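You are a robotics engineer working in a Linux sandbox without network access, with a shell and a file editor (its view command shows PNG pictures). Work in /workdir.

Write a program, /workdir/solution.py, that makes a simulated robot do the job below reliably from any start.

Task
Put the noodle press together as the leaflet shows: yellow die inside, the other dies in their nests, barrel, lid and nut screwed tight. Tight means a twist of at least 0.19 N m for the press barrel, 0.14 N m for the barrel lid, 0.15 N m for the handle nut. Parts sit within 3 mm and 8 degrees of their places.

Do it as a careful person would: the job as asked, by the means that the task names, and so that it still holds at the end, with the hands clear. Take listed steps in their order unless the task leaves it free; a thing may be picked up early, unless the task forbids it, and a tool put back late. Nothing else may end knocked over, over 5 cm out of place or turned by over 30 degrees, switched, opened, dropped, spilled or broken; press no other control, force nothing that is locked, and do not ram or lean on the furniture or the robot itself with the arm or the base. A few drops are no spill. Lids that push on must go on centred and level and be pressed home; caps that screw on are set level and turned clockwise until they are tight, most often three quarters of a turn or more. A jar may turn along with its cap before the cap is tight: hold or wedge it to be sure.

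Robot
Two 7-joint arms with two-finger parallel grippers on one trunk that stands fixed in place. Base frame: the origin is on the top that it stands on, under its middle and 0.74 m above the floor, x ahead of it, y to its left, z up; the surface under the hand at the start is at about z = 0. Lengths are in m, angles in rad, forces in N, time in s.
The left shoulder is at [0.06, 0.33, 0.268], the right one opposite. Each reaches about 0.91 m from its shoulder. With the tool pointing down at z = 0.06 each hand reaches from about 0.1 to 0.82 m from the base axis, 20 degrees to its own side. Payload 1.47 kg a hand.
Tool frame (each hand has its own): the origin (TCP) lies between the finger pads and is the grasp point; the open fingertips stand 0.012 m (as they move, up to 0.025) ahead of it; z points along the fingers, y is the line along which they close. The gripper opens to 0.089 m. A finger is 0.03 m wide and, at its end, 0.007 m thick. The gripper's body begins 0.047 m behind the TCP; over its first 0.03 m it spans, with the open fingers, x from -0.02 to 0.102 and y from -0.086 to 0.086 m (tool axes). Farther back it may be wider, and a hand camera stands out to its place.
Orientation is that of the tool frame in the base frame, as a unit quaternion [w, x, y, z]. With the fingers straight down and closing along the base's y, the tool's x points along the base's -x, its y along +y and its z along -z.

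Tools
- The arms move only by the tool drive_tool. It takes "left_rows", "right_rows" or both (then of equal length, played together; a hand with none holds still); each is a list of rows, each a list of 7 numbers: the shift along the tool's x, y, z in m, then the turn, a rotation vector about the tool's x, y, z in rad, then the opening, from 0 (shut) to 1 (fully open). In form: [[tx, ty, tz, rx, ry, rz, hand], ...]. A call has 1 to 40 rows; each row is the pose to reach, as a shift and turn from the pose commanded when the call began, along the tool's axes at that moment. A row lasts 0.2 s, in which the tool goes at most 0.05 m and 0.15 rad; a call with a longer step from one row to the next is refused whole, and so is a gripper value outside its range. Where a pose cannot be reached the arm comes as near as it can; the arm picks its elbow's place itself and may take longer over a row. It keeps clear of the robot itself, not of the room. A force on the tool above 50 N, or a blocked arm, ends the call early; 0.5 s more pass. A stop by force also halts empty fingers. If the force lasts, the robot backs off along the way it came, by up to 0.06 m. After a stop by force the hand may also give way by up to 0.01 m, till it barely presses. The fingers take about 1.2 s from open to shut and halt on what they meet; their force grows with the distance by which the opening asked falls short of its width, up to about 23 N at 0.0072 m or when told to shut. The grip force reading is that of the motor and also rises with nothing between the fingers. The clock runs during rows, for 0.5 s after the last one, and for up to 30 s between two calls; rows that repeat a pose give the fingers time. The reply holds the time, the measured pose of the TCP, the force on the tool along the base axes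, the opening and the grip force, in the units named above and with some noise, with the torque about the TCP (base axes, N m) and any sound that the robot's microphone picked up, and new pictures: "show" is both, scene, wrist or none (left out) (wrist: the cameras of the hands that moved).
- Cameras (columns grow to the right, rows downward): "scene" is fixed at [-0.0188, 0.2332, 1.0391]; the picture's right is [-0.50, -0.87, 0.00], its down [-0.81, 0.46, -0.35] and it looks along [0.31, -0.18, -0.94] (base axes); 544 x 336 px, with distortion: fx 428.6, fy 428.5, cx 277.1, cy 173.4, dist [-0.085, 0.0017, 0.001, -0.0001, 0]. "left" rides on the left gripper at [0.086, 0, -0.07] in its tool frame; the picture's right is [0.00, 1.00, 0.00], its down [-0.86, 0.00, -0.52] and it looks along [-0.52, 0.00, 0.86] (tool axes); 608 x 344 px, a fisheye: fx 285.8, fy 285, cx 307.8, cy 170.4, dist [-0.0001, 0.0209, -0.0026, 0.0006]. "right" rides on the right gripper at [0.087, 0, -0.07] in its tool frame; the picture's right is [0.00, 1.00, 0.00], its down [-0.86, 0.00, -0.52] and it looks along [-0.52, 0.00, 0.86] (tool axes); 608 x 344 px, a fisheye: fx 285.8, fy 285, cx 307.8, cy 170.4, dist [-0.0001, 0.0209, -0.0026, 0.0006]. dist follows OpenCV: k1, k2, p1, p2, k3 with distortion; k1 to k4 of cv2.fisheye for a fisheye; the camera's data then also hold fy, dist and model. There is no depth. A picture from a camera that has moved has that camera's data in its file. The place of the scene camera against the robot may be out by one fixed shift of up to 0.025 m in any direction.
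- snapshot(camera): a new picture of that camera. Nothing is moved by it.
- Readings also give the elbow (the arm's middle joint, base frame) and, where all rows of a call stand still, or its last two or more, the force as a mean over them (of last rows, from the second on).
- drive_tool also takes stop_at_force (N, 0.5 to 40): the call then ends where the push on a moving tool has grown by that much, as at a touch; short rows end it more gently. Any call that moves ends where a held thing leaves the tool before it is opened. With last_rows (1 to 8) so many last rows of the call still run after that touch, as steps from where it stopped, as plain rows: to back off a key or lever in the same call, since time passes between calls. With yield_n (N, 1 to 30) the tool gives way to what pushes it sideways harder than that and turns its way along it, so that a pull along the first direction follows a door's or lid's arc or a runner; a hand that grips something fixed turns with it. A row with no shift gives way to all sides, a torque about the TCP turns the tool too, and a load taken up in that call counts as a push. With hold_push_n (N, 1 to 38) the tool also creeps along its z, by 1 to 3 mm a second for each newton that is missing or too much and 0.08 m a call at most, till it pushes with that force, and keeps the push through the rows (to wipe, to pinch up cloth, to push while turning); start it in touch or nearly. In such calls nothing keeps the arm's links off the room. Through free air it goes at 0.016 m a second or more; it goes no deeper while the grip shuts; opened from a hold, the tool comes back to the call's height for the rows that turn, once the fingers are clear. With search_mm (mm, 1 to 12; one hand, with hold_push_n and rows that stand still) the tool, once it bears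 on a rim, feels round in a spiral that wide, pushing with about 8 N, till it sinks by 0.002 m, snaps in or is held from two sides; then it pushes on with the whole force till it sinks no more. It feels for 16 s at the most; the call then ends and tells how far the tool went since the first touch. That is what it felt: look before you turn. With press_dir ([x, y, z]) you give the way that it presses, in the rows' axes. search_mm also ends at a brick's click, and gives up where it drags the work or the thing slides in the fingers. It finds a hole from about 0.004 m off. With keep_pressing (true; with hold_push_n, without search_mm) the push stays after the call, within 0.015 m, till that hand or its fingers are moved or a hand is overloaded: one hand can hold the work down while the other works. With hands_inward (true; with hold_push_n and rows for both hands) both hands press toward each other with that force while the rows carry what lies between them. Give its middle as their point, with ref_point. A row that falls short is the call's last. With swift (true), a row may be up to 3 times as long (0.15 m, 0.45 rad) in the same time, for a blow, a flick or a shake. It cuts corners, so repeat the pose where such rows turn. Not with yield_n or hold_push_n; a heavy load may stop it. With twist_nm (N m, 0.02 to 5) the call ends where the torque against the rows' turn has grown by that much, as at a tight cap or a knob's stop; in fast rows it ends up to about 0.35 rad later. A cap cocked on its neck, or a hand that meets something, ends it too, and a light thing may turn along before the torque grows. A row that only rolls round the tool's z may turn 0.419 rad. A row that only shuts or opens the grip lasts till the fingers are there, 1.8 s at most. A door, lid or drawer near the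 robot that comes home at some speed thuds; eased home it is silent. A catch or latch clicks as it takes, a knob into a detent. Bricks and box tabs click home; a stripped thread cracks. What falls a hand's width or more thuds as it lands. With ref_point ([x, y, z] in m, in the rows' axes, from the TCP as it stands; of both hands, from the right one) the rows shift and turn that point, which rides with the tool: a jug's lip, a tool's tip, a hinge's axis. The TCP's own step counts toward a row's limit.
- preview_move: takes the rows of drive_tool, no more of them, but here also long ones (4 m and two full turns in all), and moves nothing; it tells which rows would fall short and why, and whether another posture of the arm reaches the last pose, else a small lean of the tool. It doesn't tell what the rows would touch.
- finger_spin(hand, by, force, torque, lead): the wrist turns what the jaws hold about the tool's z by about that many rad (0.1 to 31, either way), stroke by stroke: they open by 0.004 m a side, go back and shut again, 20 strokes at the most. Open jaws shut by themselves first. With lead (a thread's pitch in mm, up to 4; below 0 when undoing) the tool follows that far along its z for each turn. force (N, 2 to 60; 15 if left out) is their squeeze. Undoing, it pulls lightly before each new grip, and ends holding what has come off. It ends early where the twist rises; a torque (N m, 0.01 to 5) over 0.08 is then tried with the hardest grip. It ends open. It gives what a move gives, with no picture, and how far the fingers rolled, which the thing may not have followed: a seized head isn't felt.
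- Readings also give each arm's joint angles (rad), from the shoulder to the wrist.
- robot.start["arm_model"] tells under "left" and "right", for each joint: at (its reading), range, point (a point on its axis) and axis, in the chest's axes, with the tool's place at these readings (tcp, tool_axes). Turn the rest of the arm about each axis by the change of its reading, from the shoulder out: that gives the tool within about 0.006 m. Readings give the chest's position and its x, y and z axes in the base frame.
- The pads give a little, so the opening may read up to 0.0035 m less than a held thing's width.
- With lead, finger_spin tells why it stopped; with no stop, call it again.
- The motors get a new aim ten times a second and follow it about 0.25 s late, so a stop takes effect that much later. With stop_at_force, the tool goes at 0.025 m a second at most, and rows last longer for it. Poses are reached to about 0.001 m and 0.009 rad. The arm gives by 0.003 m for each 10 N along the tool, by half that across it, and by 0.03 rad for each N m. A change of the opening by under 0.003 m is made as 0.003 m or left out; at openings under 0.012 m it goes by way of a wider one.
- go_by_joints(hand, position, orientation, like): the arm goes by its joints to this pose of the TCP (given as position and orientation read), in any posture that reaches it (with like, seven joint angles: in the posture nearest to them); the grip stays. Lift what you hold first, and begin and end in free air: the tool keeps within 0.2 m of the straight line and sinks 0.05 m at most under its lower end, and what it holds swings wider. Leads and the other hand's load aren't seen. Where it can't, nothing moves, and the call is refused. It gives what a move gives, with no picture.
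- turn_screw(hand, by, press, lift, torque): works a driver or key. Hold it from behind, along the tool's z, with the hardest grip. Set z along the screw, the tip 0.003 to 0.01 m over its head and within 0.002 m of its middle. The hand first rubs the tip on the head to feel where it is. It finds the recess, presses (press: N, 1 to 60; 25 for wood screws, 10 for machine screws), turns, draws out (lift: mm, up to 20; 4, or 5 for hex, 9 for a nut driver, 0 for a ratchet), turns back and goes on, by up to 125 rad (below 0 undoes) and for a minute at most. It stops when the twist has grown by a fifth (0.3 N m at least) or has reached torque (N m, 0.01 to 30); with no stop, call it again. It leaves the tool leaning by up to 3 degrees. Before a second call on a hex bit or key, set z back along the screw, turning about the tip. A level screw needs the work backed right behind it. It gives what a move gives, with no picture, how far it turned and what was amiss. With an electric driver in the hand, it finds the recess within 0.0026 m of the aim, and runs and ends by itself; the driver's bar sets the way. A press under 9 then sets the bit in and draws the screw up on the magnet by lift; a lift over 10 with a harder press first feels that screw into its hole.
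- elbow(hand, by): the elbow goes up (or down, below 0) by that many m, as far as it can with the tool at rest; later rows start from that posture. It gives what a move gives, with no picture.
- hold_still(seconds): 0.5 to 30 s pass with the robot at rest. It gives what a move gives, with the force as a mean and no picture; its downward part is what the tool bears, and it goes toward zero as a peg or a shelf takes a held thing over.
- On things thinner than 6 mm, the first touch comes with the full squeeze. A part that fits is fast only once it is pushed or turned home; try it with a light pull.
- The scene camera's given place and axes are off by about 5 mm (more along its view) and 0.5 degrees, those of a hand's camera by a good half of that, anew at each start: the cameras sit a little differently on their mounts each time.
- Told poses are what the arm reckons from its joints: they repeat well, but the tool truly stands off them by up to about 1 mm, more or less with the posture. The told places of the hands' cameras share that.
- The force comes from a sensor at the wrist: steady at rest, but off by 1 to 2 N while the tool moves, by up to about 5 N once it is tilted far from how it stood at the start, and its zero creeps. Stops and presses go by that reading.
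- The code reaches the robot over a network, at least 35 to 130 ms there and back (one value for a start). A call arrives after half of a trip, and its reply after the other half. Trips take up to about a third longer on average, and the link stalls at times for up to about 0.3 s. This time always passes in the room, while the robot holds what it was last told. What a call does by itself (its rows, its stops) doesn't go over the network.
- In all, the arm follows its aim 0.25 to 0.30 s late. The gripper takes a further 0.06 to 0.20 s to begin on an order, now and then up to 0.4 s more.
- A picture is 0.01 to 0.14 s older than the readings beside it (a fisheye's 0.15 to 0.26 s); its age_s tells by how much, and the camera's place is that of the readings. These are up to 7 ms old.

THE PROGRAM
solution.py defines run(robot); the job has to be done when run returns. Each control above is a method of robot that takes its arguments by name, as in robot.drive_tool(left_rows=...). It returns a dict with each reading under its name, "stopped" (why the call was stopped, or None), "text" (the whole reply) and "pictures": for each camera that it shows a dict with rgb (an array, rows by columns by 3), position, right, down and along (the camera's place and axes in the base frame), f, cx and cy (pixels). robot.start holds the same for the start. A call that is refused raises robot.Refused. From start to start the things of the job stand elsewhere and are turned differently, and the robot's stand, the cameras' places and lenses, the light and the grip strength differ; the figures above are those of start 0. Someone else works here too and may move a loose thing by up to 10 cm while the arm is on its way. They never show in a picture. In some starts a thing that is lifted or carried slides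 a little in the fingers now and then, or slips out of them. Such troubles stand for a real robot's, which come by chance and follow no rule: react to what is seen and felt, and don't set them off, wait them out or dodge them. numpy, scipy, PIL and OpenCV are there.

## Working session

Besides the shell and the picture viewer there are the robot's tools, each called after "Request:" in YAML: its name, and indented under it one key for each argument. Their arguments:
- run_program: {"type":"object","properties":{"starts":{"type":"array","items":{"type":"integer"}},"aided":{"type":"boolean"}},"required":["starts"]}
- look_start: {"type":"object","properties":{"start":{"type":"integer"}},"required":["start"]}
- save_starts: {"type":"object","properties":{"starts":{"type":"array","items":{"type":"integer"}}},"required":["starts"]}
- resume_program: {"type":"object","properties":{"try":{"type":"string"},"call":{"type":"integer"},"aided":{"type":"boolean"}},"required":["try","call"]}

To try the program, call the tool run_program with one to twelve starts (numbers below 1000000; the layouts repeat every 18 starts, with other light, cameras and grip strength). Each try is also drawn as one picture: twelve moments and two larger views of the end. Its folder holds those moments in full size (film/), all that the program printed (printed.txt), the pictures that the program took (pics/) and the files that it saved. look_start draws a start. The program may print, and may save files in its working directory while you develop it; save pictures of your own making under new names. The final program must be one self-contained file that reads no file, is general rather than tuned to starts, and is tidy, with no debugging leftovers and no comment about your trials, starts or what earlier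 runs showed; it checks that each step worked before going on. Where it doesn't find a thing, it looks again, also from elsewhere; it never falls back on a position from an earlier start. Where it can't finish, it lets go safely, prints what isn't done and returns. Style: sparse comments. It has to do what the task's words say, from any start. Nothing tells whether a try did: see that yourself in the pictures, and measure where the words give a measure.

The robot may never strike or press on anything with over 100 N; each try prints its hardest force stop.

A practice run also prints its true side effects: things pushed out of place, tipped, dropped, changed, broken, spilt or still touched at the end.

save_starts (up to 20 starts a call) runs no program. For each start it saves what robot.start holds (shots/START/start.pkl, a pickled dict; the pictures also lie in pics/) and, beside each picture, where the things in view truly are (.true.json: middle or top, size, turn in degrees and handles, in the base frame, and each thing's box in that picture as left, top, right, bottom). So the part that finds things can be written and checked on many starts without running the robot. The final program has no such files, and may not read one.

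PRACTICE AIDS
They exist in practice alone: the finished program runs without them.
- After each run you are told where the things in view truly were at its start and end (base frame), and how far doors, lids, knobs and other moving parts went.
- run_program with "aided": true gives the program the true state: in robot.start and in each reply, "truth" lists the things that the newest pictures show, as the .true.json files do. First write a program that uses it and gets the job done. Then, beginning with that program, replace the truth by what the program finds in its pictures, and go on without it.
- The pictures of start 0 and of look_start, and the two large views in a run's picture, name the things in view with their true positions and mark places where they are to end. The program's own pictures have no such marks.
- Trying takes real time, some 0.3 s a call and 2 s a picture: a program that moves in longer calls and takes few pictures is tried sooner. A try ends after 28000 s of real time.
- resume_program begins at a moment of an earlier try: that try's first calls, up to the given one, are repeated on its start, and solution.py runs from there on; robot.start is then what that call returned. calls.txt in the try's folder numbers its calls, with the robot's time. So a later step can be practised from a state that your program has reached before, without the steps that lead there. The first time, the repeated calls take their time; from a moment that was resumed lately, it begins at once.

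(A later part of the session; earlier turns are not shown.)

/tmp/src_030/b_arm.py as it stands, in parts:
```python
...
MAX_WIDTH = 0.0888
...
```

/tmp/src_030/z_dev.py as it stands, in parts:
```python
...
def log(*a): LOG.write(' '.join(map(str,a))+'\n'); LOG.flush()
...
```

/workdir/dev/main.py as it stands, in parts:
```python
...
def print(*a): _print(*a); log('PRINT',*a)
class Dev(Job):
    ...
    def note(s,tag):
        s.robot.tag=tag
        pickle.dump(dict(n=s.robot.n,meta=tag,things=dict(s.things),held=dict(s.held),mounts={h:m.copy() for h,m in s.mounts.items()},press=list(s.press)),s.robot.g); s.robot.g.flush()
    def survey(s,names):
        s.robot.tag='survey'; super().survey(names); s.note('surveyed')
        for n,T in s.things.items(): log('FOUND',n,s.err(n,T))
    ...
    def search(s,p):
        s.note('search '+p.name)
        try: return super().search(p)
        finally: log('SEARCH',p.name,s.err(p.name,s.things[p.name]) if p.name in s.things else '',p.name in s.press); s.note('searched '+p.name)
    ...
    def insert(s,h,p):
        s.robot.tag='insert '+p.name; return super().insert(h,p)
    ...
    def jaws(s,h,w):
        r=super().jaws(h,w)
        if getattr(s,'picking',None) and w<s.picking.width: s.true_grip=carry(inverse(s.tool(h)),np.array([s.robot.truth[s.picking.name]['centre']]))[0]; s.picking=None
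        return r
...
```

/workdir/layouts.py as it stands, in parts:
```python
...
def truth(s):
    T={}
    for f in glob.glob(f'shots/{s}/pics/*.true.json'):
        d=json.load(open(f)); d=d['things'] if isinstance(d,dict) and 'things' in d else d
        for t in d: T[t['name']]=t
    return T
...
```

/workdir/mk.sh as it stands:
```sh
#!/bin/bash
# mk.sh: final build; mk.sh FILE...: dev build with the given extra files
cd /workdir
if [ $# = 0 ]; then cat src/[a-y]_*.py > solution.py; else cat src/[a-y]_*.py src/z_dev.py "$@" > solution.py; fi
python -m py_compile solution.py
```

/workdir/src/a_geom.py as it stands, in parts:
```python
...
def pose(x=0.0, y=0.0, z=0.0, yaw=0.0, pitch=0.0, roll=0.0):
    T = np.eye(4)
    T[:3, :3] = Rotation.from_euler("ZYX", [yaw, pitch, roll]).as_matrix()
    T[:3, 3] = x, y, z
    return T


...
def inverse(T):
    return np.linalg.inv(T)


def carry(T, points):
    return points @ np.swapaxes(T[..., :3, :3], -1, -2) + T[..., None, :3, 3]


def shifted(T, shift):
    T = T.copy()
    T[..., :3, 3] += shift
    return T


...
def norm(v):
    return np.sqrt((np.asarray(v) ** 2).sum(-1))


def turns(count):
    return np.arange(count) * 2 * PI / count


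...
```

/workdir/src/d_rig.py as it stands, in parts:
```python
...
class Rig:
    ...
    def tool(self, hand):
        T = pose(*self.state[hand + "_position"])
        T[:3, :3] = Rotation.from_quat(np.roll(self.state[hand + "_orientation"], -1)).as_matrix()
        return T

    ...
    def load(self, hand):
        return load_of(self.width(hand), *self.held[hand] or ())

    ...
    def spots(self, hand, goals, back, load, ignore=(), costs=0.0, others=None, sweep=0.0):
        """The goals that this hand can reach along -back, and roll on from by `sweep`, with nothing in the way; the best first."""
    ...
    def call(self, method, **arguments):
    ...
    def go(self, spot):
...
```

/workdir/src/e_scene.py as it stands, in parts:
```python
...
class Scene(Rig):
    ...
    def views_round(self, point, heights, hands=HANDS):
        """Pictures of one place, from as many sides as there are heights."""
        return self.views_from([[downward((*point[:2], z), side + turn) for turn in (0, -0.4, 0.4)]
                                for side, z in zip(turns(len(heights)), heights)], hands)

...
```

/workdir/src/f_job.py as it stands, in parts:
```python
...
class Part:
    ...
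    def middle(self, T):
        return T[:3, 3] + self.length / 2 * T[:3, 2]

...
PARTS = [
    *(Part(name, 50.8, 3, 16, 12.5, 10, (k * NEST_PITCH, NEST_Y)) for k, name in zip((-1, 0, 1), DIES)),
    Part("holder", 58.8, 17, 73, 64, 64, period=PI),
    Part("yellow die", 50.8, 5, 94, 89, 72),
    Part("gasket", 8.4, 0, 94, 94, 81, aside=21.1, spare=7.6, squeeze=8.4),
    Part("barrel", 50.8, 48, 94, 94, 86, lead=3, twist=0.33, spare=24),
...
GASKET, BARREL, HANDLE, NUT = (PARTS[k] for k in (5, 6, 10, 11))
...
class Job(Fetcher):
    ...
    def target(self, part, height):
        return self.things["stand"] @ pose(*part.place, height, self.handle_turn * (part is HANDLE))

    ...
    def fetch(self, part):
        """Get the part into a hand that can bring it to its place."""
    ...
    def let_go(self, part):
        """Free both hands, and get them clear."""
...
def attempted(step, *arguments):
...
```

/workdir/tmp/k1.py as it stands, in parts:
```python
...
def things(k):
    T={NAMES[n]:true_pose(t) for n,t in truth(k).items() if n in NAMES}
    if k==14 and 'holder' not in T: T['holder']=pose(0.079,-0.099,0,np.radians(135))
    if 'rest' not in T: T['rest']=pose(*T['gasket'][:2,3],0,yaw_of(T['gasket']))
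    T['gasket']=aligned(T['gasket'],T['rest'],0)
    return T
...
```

View /workdir/tmp/a.png

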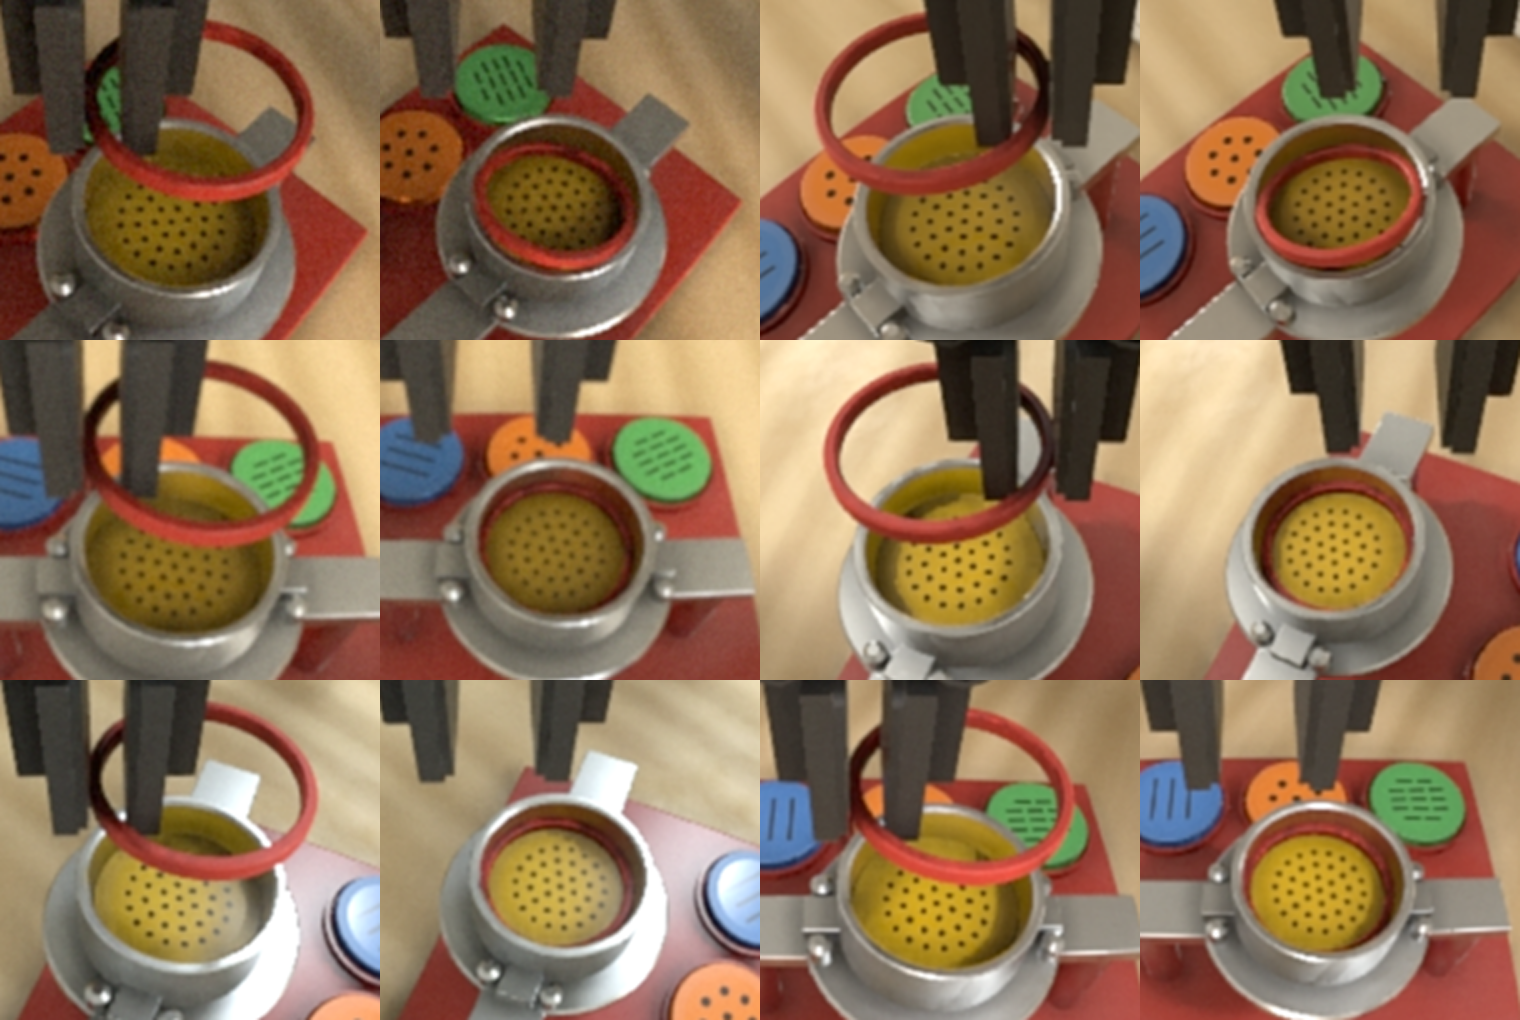

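```bash
cd /workdir
cat > dev/drop.py <<'E'

class Drop(Dev):
    def work(s):
        s.survey([p.name for p in PARTS]); s.press_doubted=False
        seed=int(abs(s.things['stand'][0,3])*1e5); rng=np.random.default_rng(seed)
        built={0:0,1:4,2:6,3:7}[int(os.environ.get('B',seed%4))]
        log('built',built)
        for k,p in enumerate(PARTS):
            try:
                if k<built:
                    for s.attempt in range(2):
                        if k in(4,5):
                            if attempted(lambda: s.insert(s.fetch(p),p)): s.press.append(p.name); break
                        elif attempted(s.mount,p): break
                    continue
                log('===== drop',p.name); s.attempt=1
                t=s.robot.truth[p.name]
                if norm(p.middle(s.things[p.name])[:2]-t['centre'][:2])>0.01: s.search(p)
                src=s.things[p.name][:3,3].copy()
                try: h=s.fetch(p)
                except Trouble as e:
                    print(e); s.let_go(p); s.search(p); h=s.fetch(p)
                g=s.held[h][1]; dst=s.target(p,0)[:3,3]; u=rng.choice([0.0,0.4,0.6,0.75,0.85,0.93,1.0]) if p is not GASKET else rng.choice([0.03,0.8,0.97])
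                xy=src+(dst-src)*u+rng.normal(size=3)*0.003
                z=max(rng.uniform(0.15,0.2),max(s.things[n][2,3]+[q.length for q in PARTS if q.name==n][0] for n in s.press[1:])+0.04 if built else 0)
                sp=s.spots(h,[pose(*xy[:2],z,a)@inverse(g) for a in turns(8)],np.zeros(3),s.load(h))
                s.go(sp[0]); v=(dst-src)/norm(dst-src)*rng.uniform(0.0,0.03)*(u<0.9); v=v@s.aim[h][:3,:3]; w=rng.uniform(-0.12,0.12)*(u<0.9)
                s.held[h]=None; o=s.opening[h]/MAX_WIDTH; big=min((p.width+0.012)/MAX_WIDTH,1)
                s.call('drive_tool',**{h+'_rows':[[*map(float,v*(i-1)*(i>1)),0,0,w*i,big] for i in range(1,5)]}); s.aim[h]=s.tool(h); s.way_out[h]=None; s.opening[h]=big*MAX_WIDTH
                s.things[p.name]=pose(*xy[:2]); s.jaws(h,0)
                s.note('dropped '+p.name)
                s.views_round(xy,(0.27+0.1*(built>6),)*4)
                t=s.robot.truth[p.name]; log('DROP',p.name,f'u={u} from',xy[:2].round(3),f'z={z:.2f}',t['centre'],t['foot_top_z'],'tilt',t['tilt'],'yaw',t['yaw'],'in stand frame',carry(inverse(s.things['stand']),np.array([t['centre']]))[0].round(3))
                T=pose(0,0,0,np.radians(t['yaw']),np.radians(t['tilt'])); s.things[p.name]=shifted(T,t['centre']-p.middle(T))
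            except Trouble as e:
                print(e); attempted(s.let_go,p)
Dev=Drop
import os
E
./mk.sh dev/main.py dev/drop.py; python - <<'E'
import sys; sys.path.insert(0,'/workdir')
from layouts import truth
for k in range(18): print(k,truth(k)['press stand']['centre'][:2],end='; ')
E
```

```text
0 [0.276, 0.064]; 1 [0.375, -0.225]; 2 [0.247, -0.212]; 3 [0.352, 0.105]; 4 [0.257, -0.144]; 5 [0.332, 0.057]; 6 [0.407, -0.14]; 7 [0.215, 0.015]; 8 [0.281, 0.013]; 9 [0.385, -0.06]; 10 [0.394, 0.181]; 11 [0.401, -0.102]; 12 [0.393, -0.198]; 13 [0.41, 0.03]; 14 [0.266, -0.186]; 15 [0.354, -0.004]; 16 [0.419, 0.187]; 17 [0.374, -0.18]; 
```

Request:
run_program:
  starts: [29,30,31,33,22,24]
  aided: true

```text
start 29: the program ran to its end; ended at 905 s after 433 calls; force stops 0; side effects: press barrel was dropped, not set down; press plunger was dropped, not set down; press lid was dropped, not set down; press holder was dropped, not set down; picture: runs/032_start29/film.png
truly, at the start (base frame, m): press stand middle [0.401, -0.102, 0.04], turned 4.0 degrees; thin noodle die middle [0.205, -0.043, 0.005], turned 44.0 degrees; flat noodle die middle [0.495, 0.198, 0.005], turned -103.0 degrees; thick noodle die middle [0.526, 0.045, 0.005], turned -101.0 degrees; wide noodle die middle [0.425, 0.105, 0.005], turned -32.0 degrees; die holder middle [0.131, 0.199, 0.015], turned -79.0 degrees; barrel gasket middle [0.259, 0.155, 0.017], turned -106.0 degrees; press plunger middle [0.267, -0.588, 0.066], turned -155.0 degrees; buffer ring middle [0.465, -0.364, 0.006], turned 104.0 degrees; press handle middle [0.269, -0.263, 0.008], turned 16.0 degrees; press barrel middle [0.358, -0.418, 0.028], turned -165.0 degrees; barrel lid middle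 [0.474, -0.621, 0.009], turned 105.0 degrees; handle nut middle [0.291, -0.494, 0.009], turned -80.0 degrees; wooden rest middle [0.259, 0.155, 0.007], turned -106.0 degrees; leaflet middle [0.648, -0.219, 0.133], turned -94.0 degrees
truly, at the end (base frame, m): press stand middle [0.401, -0.102, 0.04], turned 4.0 degrees; thin noodle die middle [0.207, -0.036, 0.005], turned -136.0 degrees; flat noodle die middle [0.397, -0.175, 0.02], turned -168.0 degrees; thick noodle die middle [0.471, -0.17, 0.02], turned -83.0 degrees; wide noodle die middle [0.511, -0.126, 0.013], turned -2.0 degrees; die holder middle [0.395, 0.105, 0.015], turned 16.0 degrees; barrel gasket middle [0.4, -0.06, 0.071], turned 27.0 degrees; press plunger middle [0.427, -0.286, 0.013], turned 79.0 degrees; buffer ring middle [0.465, -0.364, 0.006], turned 104.0 degrees; press handle middle [0.269, -0.263, 0.008], turned 16.0 degrees; press barrel middle [0.285, -0.391, 0.028], turned -97.0 degrees; barrel lid middle [0.397, -0.166, 0.033], turned -83.0 degrees; handle nut middle [0.291, -0.494, 0.009], turned -80.0 degrees; leaflet middle [0.648, -0.219, 0.133], turned -94.0 degrees; wooden rest middle [0.259, 0.156, 0.007], turned -106.0 degrees
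a viewpoint was left out: the right arm left its way (None)
the holder slipped out
CRASH Traceback (most recent call last):
  File "solution.py", line 1650, in run
    try: _run(spy)
         ~~~~^^^^^
  File "solution.py", line 1553, in run
    attempted(job.work)
    ~~~~~~~~~^^^^^^^^^^
  File "solution.py", line 1544, in attempted
    step(*arguments)
    ~~~~^^^^^^^^^^^^
  File "solution.py", line 1669, in work
    if norm(p.middle(s.things[p.name])[:2]-t['centre'][:2])>0.01: s.search(p)
                     ~~~~~~~~^^^^^^^^
KeyError: 'buffer ring'

start 30: the program ran to its end; ended at 1274 s after 502 calls; force stops 0; side effects: none; picture: runs/032_start30/film.png
truly, at the start (base frame, m): press stand middle [0.393, -0.198, 0.04], turned 94.0 degrees; thin noodle die middle [0.326, 0.048, 0.005], turned -143.0 degrees; flat noodle die middle [0.446, -0.031, 0.005], turned 132.0 degrees; thick noodle die middle [0.237, -0.042, 0.005], turned 41.0 degrees; wide noodle die middle [0.596, 0.047, 0.005], turned 77.0 degrees; die holder middle [0.149, 0.123, 0.015], turned 167.0 degrees; barrel gasket middle [0.348, 0.153, 0.017], turned -126.0 degrees; press plunger middle [0.327, -0.659, 0.066], turned 63.0 degrees; buffer ring middle [0.51, -0.598, 0.006], turned 28.0 degrees; press handle middle [0.322, -0.446, 0.008], turned -92.0 degrees; press barrel middle [0.454, -0.431, 0.028], turned 34.0 degrees; barrel lid middle [0.222, -0.456, 0.009], turned 121.0 degrees; handle nut middle [0.174, -0.532, 0.009], turned 106.0 degrees; wooden rest middle [0.348, 0.153, 0.007], turned -126.0 degrees; leaflet middle [0.658, -0.247, 0.133], turned -92.0 degrees
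truly, at the end (base frame, m): press stand middle [0.393, -0.198, 0.04], turned 94.0 degrees; thin noodle die middle [0.337, -0.051, 0.005], turned 36.0 degrees; flat noodle die middle [0.446, -0.258, 0.015], turned 153.0 degrees; thick noodle die middle [0.442, -0.194, 0.015], turned 39.0 degrees; wide noodle die middle [0.436, -0.13, 0.015], turned 85.0 degrees; die holder middle [0.356, -0.2, 0.079], turned 94.0 degrees; barrel gasket middle [0.288, 0.035, 0.003], turned -163.0 degrees; press plunger middle [0.376, -0.408, 0.013], turned -37.0 degrees; buffer ring middle [0.468, -0.405, 0.006], turned -10.0 degrees; press handle middle [0.353, -0.188, 0.182], turned 160.0 degrees; press barrel middle [0.356, -0.2, 0.134], turned 91.0 degrees; barrel lid middle [0.22, -0.454, 0.009], turned -2.0 degrees; handle nut middle [0.521, -0.57, 0.009], turned -75.0 degrees
the fingers did not close on the nut
no hand gets at the nut
not done: green die, orange die, blue die, holder, yellow die, gasket, barrel, plunger, lid, buffer ring, handle, nut

start 31: the program ran to its end; ended at 1138 s after 544 calls; force stops 0; side effects: press holder was dropped, not set down; press plunger was dropped, not set down; press barrel was dropped, not set down; press lid was dropped, not set down; picture: runs/032_start31/film.png
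truly, at the start (base frame, m): press stand middle [0.41, 0.03, 0.04], turned -71.0 degrees; thin noodle die middle [0.243, 0.147, 0.005], turned 163.0 degrees; flat noodle die middle [0.322, 0.266, 0.005], turned 147.0 degrees; thick noodle die middle [0.236, 0.349, 0.005], turned 43.0 degrees; wide noodle die middle [0.426, 0.211, 0.005], turned 107.0 degrees; die holder middle [0.257, 0.552, 0.015], turned 130.0 degrees; barrel gasket middle [0.448, 0.438, 0.017], turned -113.0 degrees; press plunger middle [0.559, -0.301, 0.066], turned 123.0 degrees; buffer ring middle [0.245, -0.046, 0.006], turned 55.0 degrees; press handle middle [0.438, -0.397, 0.008], turned -97.0 degrees; press barrel middle [0.464, -0.149, 0.028], turned 14.0 degrees; barrel lid middle [0.221, -0.142, 0.009], turned -41.0 degrees; handle nut middle [0.244, -0.234, 0.009], turned -81.0 degrees; leaflet middle [0.658, 0.039, 0.133], turned -91.0 degrees; wooden rest middle [0.448, 0.438, 0.007], turned -113.0 degrees
truly, at the end (base frame, m): press stand middle [0.41, 0.03, 0.04], turned -71.0 degrees; thin noodle die middle [0.218, 0.304, 0.005], turned -19.0 degrees; flat noodle die middle [0.298, 0.273, 0.005], turned 105.0 degrees; thick noodle die middle [0.313, -0.141, 0.005], turned 109.0 degrees; wide noodle die middle [0.303, 0.23, 0.01], turned -87.0 degrees; die holder middle [0.334, 0.344, 0.015], turned 93.0 degrees; barrel gasket middle [0.444, 0.429, 0.017], turned 98.0 degrees; press plunger middle [0.55, -0.136, 0.014], turned -177.0 degrees; buffer ring middle [0.293, -0.01, 0.006], turned -92.0 degrees; press handle middle [0.503, -0.117, 0.012], turned -60.0 degrees; press barrel middle [0.423, -0.161, 0.028], turned -158.0 degrees; barrel lid middle [0.222, -0.142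, 0.009], turned -129.0 degrees; handle nut middle [0.364, -0.074, 0.022], turned -146.0 degrees
the fingers did not close on the nut
not done: green die, orange die, blue die, holder, yellow die, gasket, barrel, plunger, lid, buffer ring, handle, nut

start 33: the program ran to its end; ended at 1171 s after 539 calls; force stops 0; side effects: press lid was dropped, not set down; press barrel was dropped, not set down; press plunger was dropped, not set down; picture: runs/032_start33/film.png
truly, at the start (base frame, m): press stand middle [0.354, -0.004, 0.04], turned -177.0 degrees; thin noodle die middle [0.169, 0.137, 0.005], turned 14.0 degrees; flat noodle die middle [0.403, 0.264, 0.005], turned 96.0 degrees; thick noodle die middle [0.208, 0.258, 0.005], turned -150.0 degrees; wide noodle die middle [0.362, 0.171, 0.005], turned 150.0 degrees; die holder middle [0.258, 0.357, 0.015], turned -161.0 degrees; barrel gasket middle [0.407, 0.374, 0.017], turned -96.0 degrees; press plunger middle [0.184, -0.161, 0.066], turned 146.0 degrees; buffer ring middle [0.363, -0.224, 0.006], turned 8.0 degrees; press handle middle [0.305, -0.319, 0.008], turned 120.0 degrees; press barrel middle [0.479, -0.357, 0.028], turned 49.0 degrees; barrel lid middle [0.159, 0.008, 0.009], turned 40.0 degrees; handle nut middle [0.266, -0.151, 0.009], turned -137.0 degrees; wooden rest middle [0.407, 0.374, 0.007], turned -96.0 degrees; leaflet middle [0.623, -0.081, 0.133], turned -91.0 degrees
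truly, at the end (base frame, m): press stand middle [0.354, -0.004, 0.04], turned -177.0 degrees; thin noodle die middle [0.357, -0.04, 0.077], turned -96.0 degrees; flat noodle die middle [0.417, 0.048, 0.015], turned -124.0 degrees; thick noodle die middle [0.351, 0.046, 0.015], turned 173.0 degrees; wide noodle die middle [0.288, 0.043, 0.015], turned -18.0 degrees; die holder middle [0.356, -0.04, 0.079], turned -178.0 degrees; barrel gasket middle [0.357, -0.039, 0.084], turned -154.0 degrees; press plunger middle [0.157, -0.249, 0.013], turned -17.0 degrees; buffer ring middle [0.365, -0.23, 0.006], turned 12.0 degrees; press handle middle [0.064, -0.213, 0.008], turned 121.0 degrees; press barrel middle [0.376, -0.17, 0.027], turned -180.0 degrees; barrel lid middle [0.081, 0.021, 0.009], turned 11.0 degrees; handle nut middle [0.331, -0.155, 0.012], turned 25.0 degrees
the fingers met something on the way to the buffer ring
the buffer ring is not to be seen
not done: green die, orange die, blue die, holder, yellow die, gasket, barrel, plunger, lid, buffer ring, handle, nut

start 22: the program ran to its end; ended at 947 s after 403 calls; force stops 0; side effects: none; picture: runs/032_start22/film.png
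truly, at the start (base frame, m): press stand middle [0.257, -0.144, 0.04], turned -19.0 degrees; thin noodle die middle [0.246, 0.265, 0.005], turned 47.0 degrees; flat noodle die middle [0.447, -0.089, 0.005], turned 145.0 degrees; thick noodle die middle [0.188, 0.066, 0.005], turned -106.0 degrees; wide noodle die middle [0.486, 0.003, 0.005], turned 140.0 degrees; die holder middle [0.301, 0.067, 0.015], turned 175.0 degrees; barrel gasket middle [0.35, 0.252, 0.017], turned -93.0 degrees; press plunger middle [0.243, -0.562, 0.066], turned 165.0 degrees; buffer ring middle [0.35, -0.419, 0.006], turned -38.0 degrees; press handle middle [0.472, -0.495, 0.008], turned 94.0 degrees; press barrel middle [0.356, -0.51, 0.028], turned -135.0 degrees; barrel lid middle [0.188, -0.32, 0.009], turned 51.0 degrees; handle nut middle [0.305, -0.305, 0.009], turned 60.0 degrees; leaflet middle [0.652, -0.212, 0.133], turned -93.0 degrees; wooden rest middle [0.35, 0.252, 0.007], turned -93.0 degrees
truly, at the end (base frame, m): press stand middle [0.257, -0.144, 0.04], turned -19.0 degrees; thin noodle die middle [0.25, 0.276, 0.004], turned 43.0 degrees; flat noodle die middle [0.181, -0.169, 0.015], turned 98.0 degrees; thick noodle die middle [0.241, -0.19, 0.015], turned 157.0 degrees; wide noodle die middle [0.302, -0.21, 0.015], turned 34.0 degrees; die holder middle [0.27, -0.109, 0.079], turned 163.0 degrees; barrel gasket middle [0.27, -0.11, 0.075], turned 73.0 degrees; press plunger middle [0.249, -0.565, 0.066], turned -132.0 degrees; buffer ring middle [0.35, -0.419, 0.006], turned -38.0 degrees; press handle middle [0.472, -0.495, 0.008], turned 94.0 degrees; press barrel middle [0.27, -0.109, 0.126], turned -39.0 degrees; barrel lid middle [0.242, -0.21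, 0.025], turned -92.0 degrees; handle nut middle [0.305, -0.305, 0.009], turned 60.0 degrees
a viewpoint was left out: the right arm left its way (None)
the fingers did not close on the yellow die
the fingers did not close on the yellow die
CRASH Traceback (most recent call last):
  File "solution.py", line 1650, in run
    try: _run(spy)
         ~~~~^^^^^
  File "solution.py", line 1553, in run
    attempted(job.work)
    ~~~~~~~~~^^^^^^^^^^
  File "solution.py", line 1544, in attempted
    step(*arguments)
    ~~~~^^^^^^^^^^^^
  File "solution.py", line 1669, in work
    if norm(p.middle(s.things[p.name])[:2]-t['centre'][:2])>0.01: s.search(p)
                     ~~~~~~~~^^^^^^^^
KeyError: 'buffer ring'

start 24: the program ran to its end; ended at 975 s after 433 calls; force stops 0; side effects: none; picture: runs/032_start24/film.png
truly, at the start (base frame, m): press stand middle [0.407, -0.14, 0.04], turned -17.0 degrees; thin noodle die middle [0.368, 0.118, 0.005], turned -178.0 degrees; flat noodle die middle [0.597, 0.255, 0.005], turned 61.0 degrees; thick noodle die middle [0.299, 0.04, 0.005], turned 95.0 degrees; wide noodle die middle [0.374, 0.206, 0.005], turned 52.0 degrees; die holder middle [0.19, 0.117, 0.015], turned 1.0 degrees; barrel gasket middle [0.343, 0.354, 0.017], turned -127.0 degrees; press plunger middle [0.497, -0.398, 0.066], turned 5.0 degrees; buffer ring middle [0.21, -0.191, 0.006], turned -177.0 degrees; press handle middle [0.219, -0.448, 0.008], turned -57.0 degrees; press barrel middle [0.197, -0.12, 0.028], turned 0.0 degrees; barrel lid middle [0.191, -0.267, 0.009], turned 24.0 degrees; handle nut middle [0.41, -0.388, 0.009], turned -13.0 degrees; leaflet middle [0.653, -0.091, 0.133], turned -87.0 degrees
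truly, at the end (base frame, m): press stand middle [0.407, -0.14, 0.04], turned -17.0 degrees; thin noodle die middle [0.418, -0.104, 0.077], turned 99.0 degrees; flat noodle die middle [0.332, -0.167, 0.015], turned -42.0 degrees; thick noodle die middle [0.382, -0.147, 0.018], turned 22.0 degrees; wide noodle die middle [0.454, -0.205, 0.015], turned 84.0 degrees; die holder middle [0.418, -0.104, 0.079], turned 163.0 degrees; barrel gasket middle [0.418, -0.105, 0.084], turned 162.0 degrees; press plunger middle [0.504, -0.178, 0.019], turned -119.0 degrees; buffer ring middle [0.204, -0.195, 0.006], turned -82.0 degrees; press handle middle [0.479, -0.279, 0.012], turned -16.0 degrees; press barrel middle [0.213, -0.019, 0.04], turned 131.0 degrees; barrel lid middle [0.355, -0.14, 0.029], turned 35.0 degrees; handle nut middle [0.419, -0.108, 0.09], turned -104.0 degrees
the orange die is not where it was
the orange die slipped out
the barrel slipped out
the barrel slipped out
the plunger slipped out
the handle slipped out
the fingers met something on the way to the handle
not done: green die, orange die, blue die, holder, yellow die, gasket, barrel, plunger, lid, buffer ring, handle, nut
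```

```bash
cd /workdir && ls && wc -l src/*.py dev/*.py && cat mk.sh lg.sh
```

```text
__pycache__
base.py
dev
exp.py
explib.py
gather.py
gather2.py
kin0.py
layouts.py
lg.sh
mk.sh
pics
runs
sheet.py
shots
solution.py
src
start0
tmp
vis0.py
  168 src/a_geom.py
  147 src/b_arm.py
  225 src/c_vision.py
  145 src/c_wfind.py
  286 src/d_rig.py
  150 src/e_scene.py
  436 src/f_job.py
   34 src/z_dev.py
   38 dev/drop.py
   60 dev/main.py
    7 dev/wall.py
 1696 total
#!/bin/bash
# mk.sh: final build; mk.sh FILE...: dev build with the given extra files
cd /workdir
if [ $# = 0 ]; then cat src/[a-y]_*.py > solution.py; else cat src/[a-y]_*.py src/z_dev.py "$@" > solution.py; fi
python -m py_compile solution.py
#!/bin/bash
# lg.sh RUN [from-regex [to-regex]] : compact log without call lines ; CALLS=1 to include
f=runs/$1/log.txt
if [ -n "$2" ]; then sed -n "/$2/,/${3:-NOPE}/p" $f; else cat $f; fi | { if [ -z "$CALLS" ]; then grep -v "^#"; else cat; fi; } | grep -v -e FOUND -e '^  ' -e Traceback | sed -e 's/ z=-\?0.0\/0 tilt=0.0\/0//' -e 's/ true=.*//' -e 's/, /,/g' -e "s/'stop_at_force'/sf/" -e 's/ axis .*//' -e 's/ now lies on the row.*//' | cut -c1-${W:-170}
```

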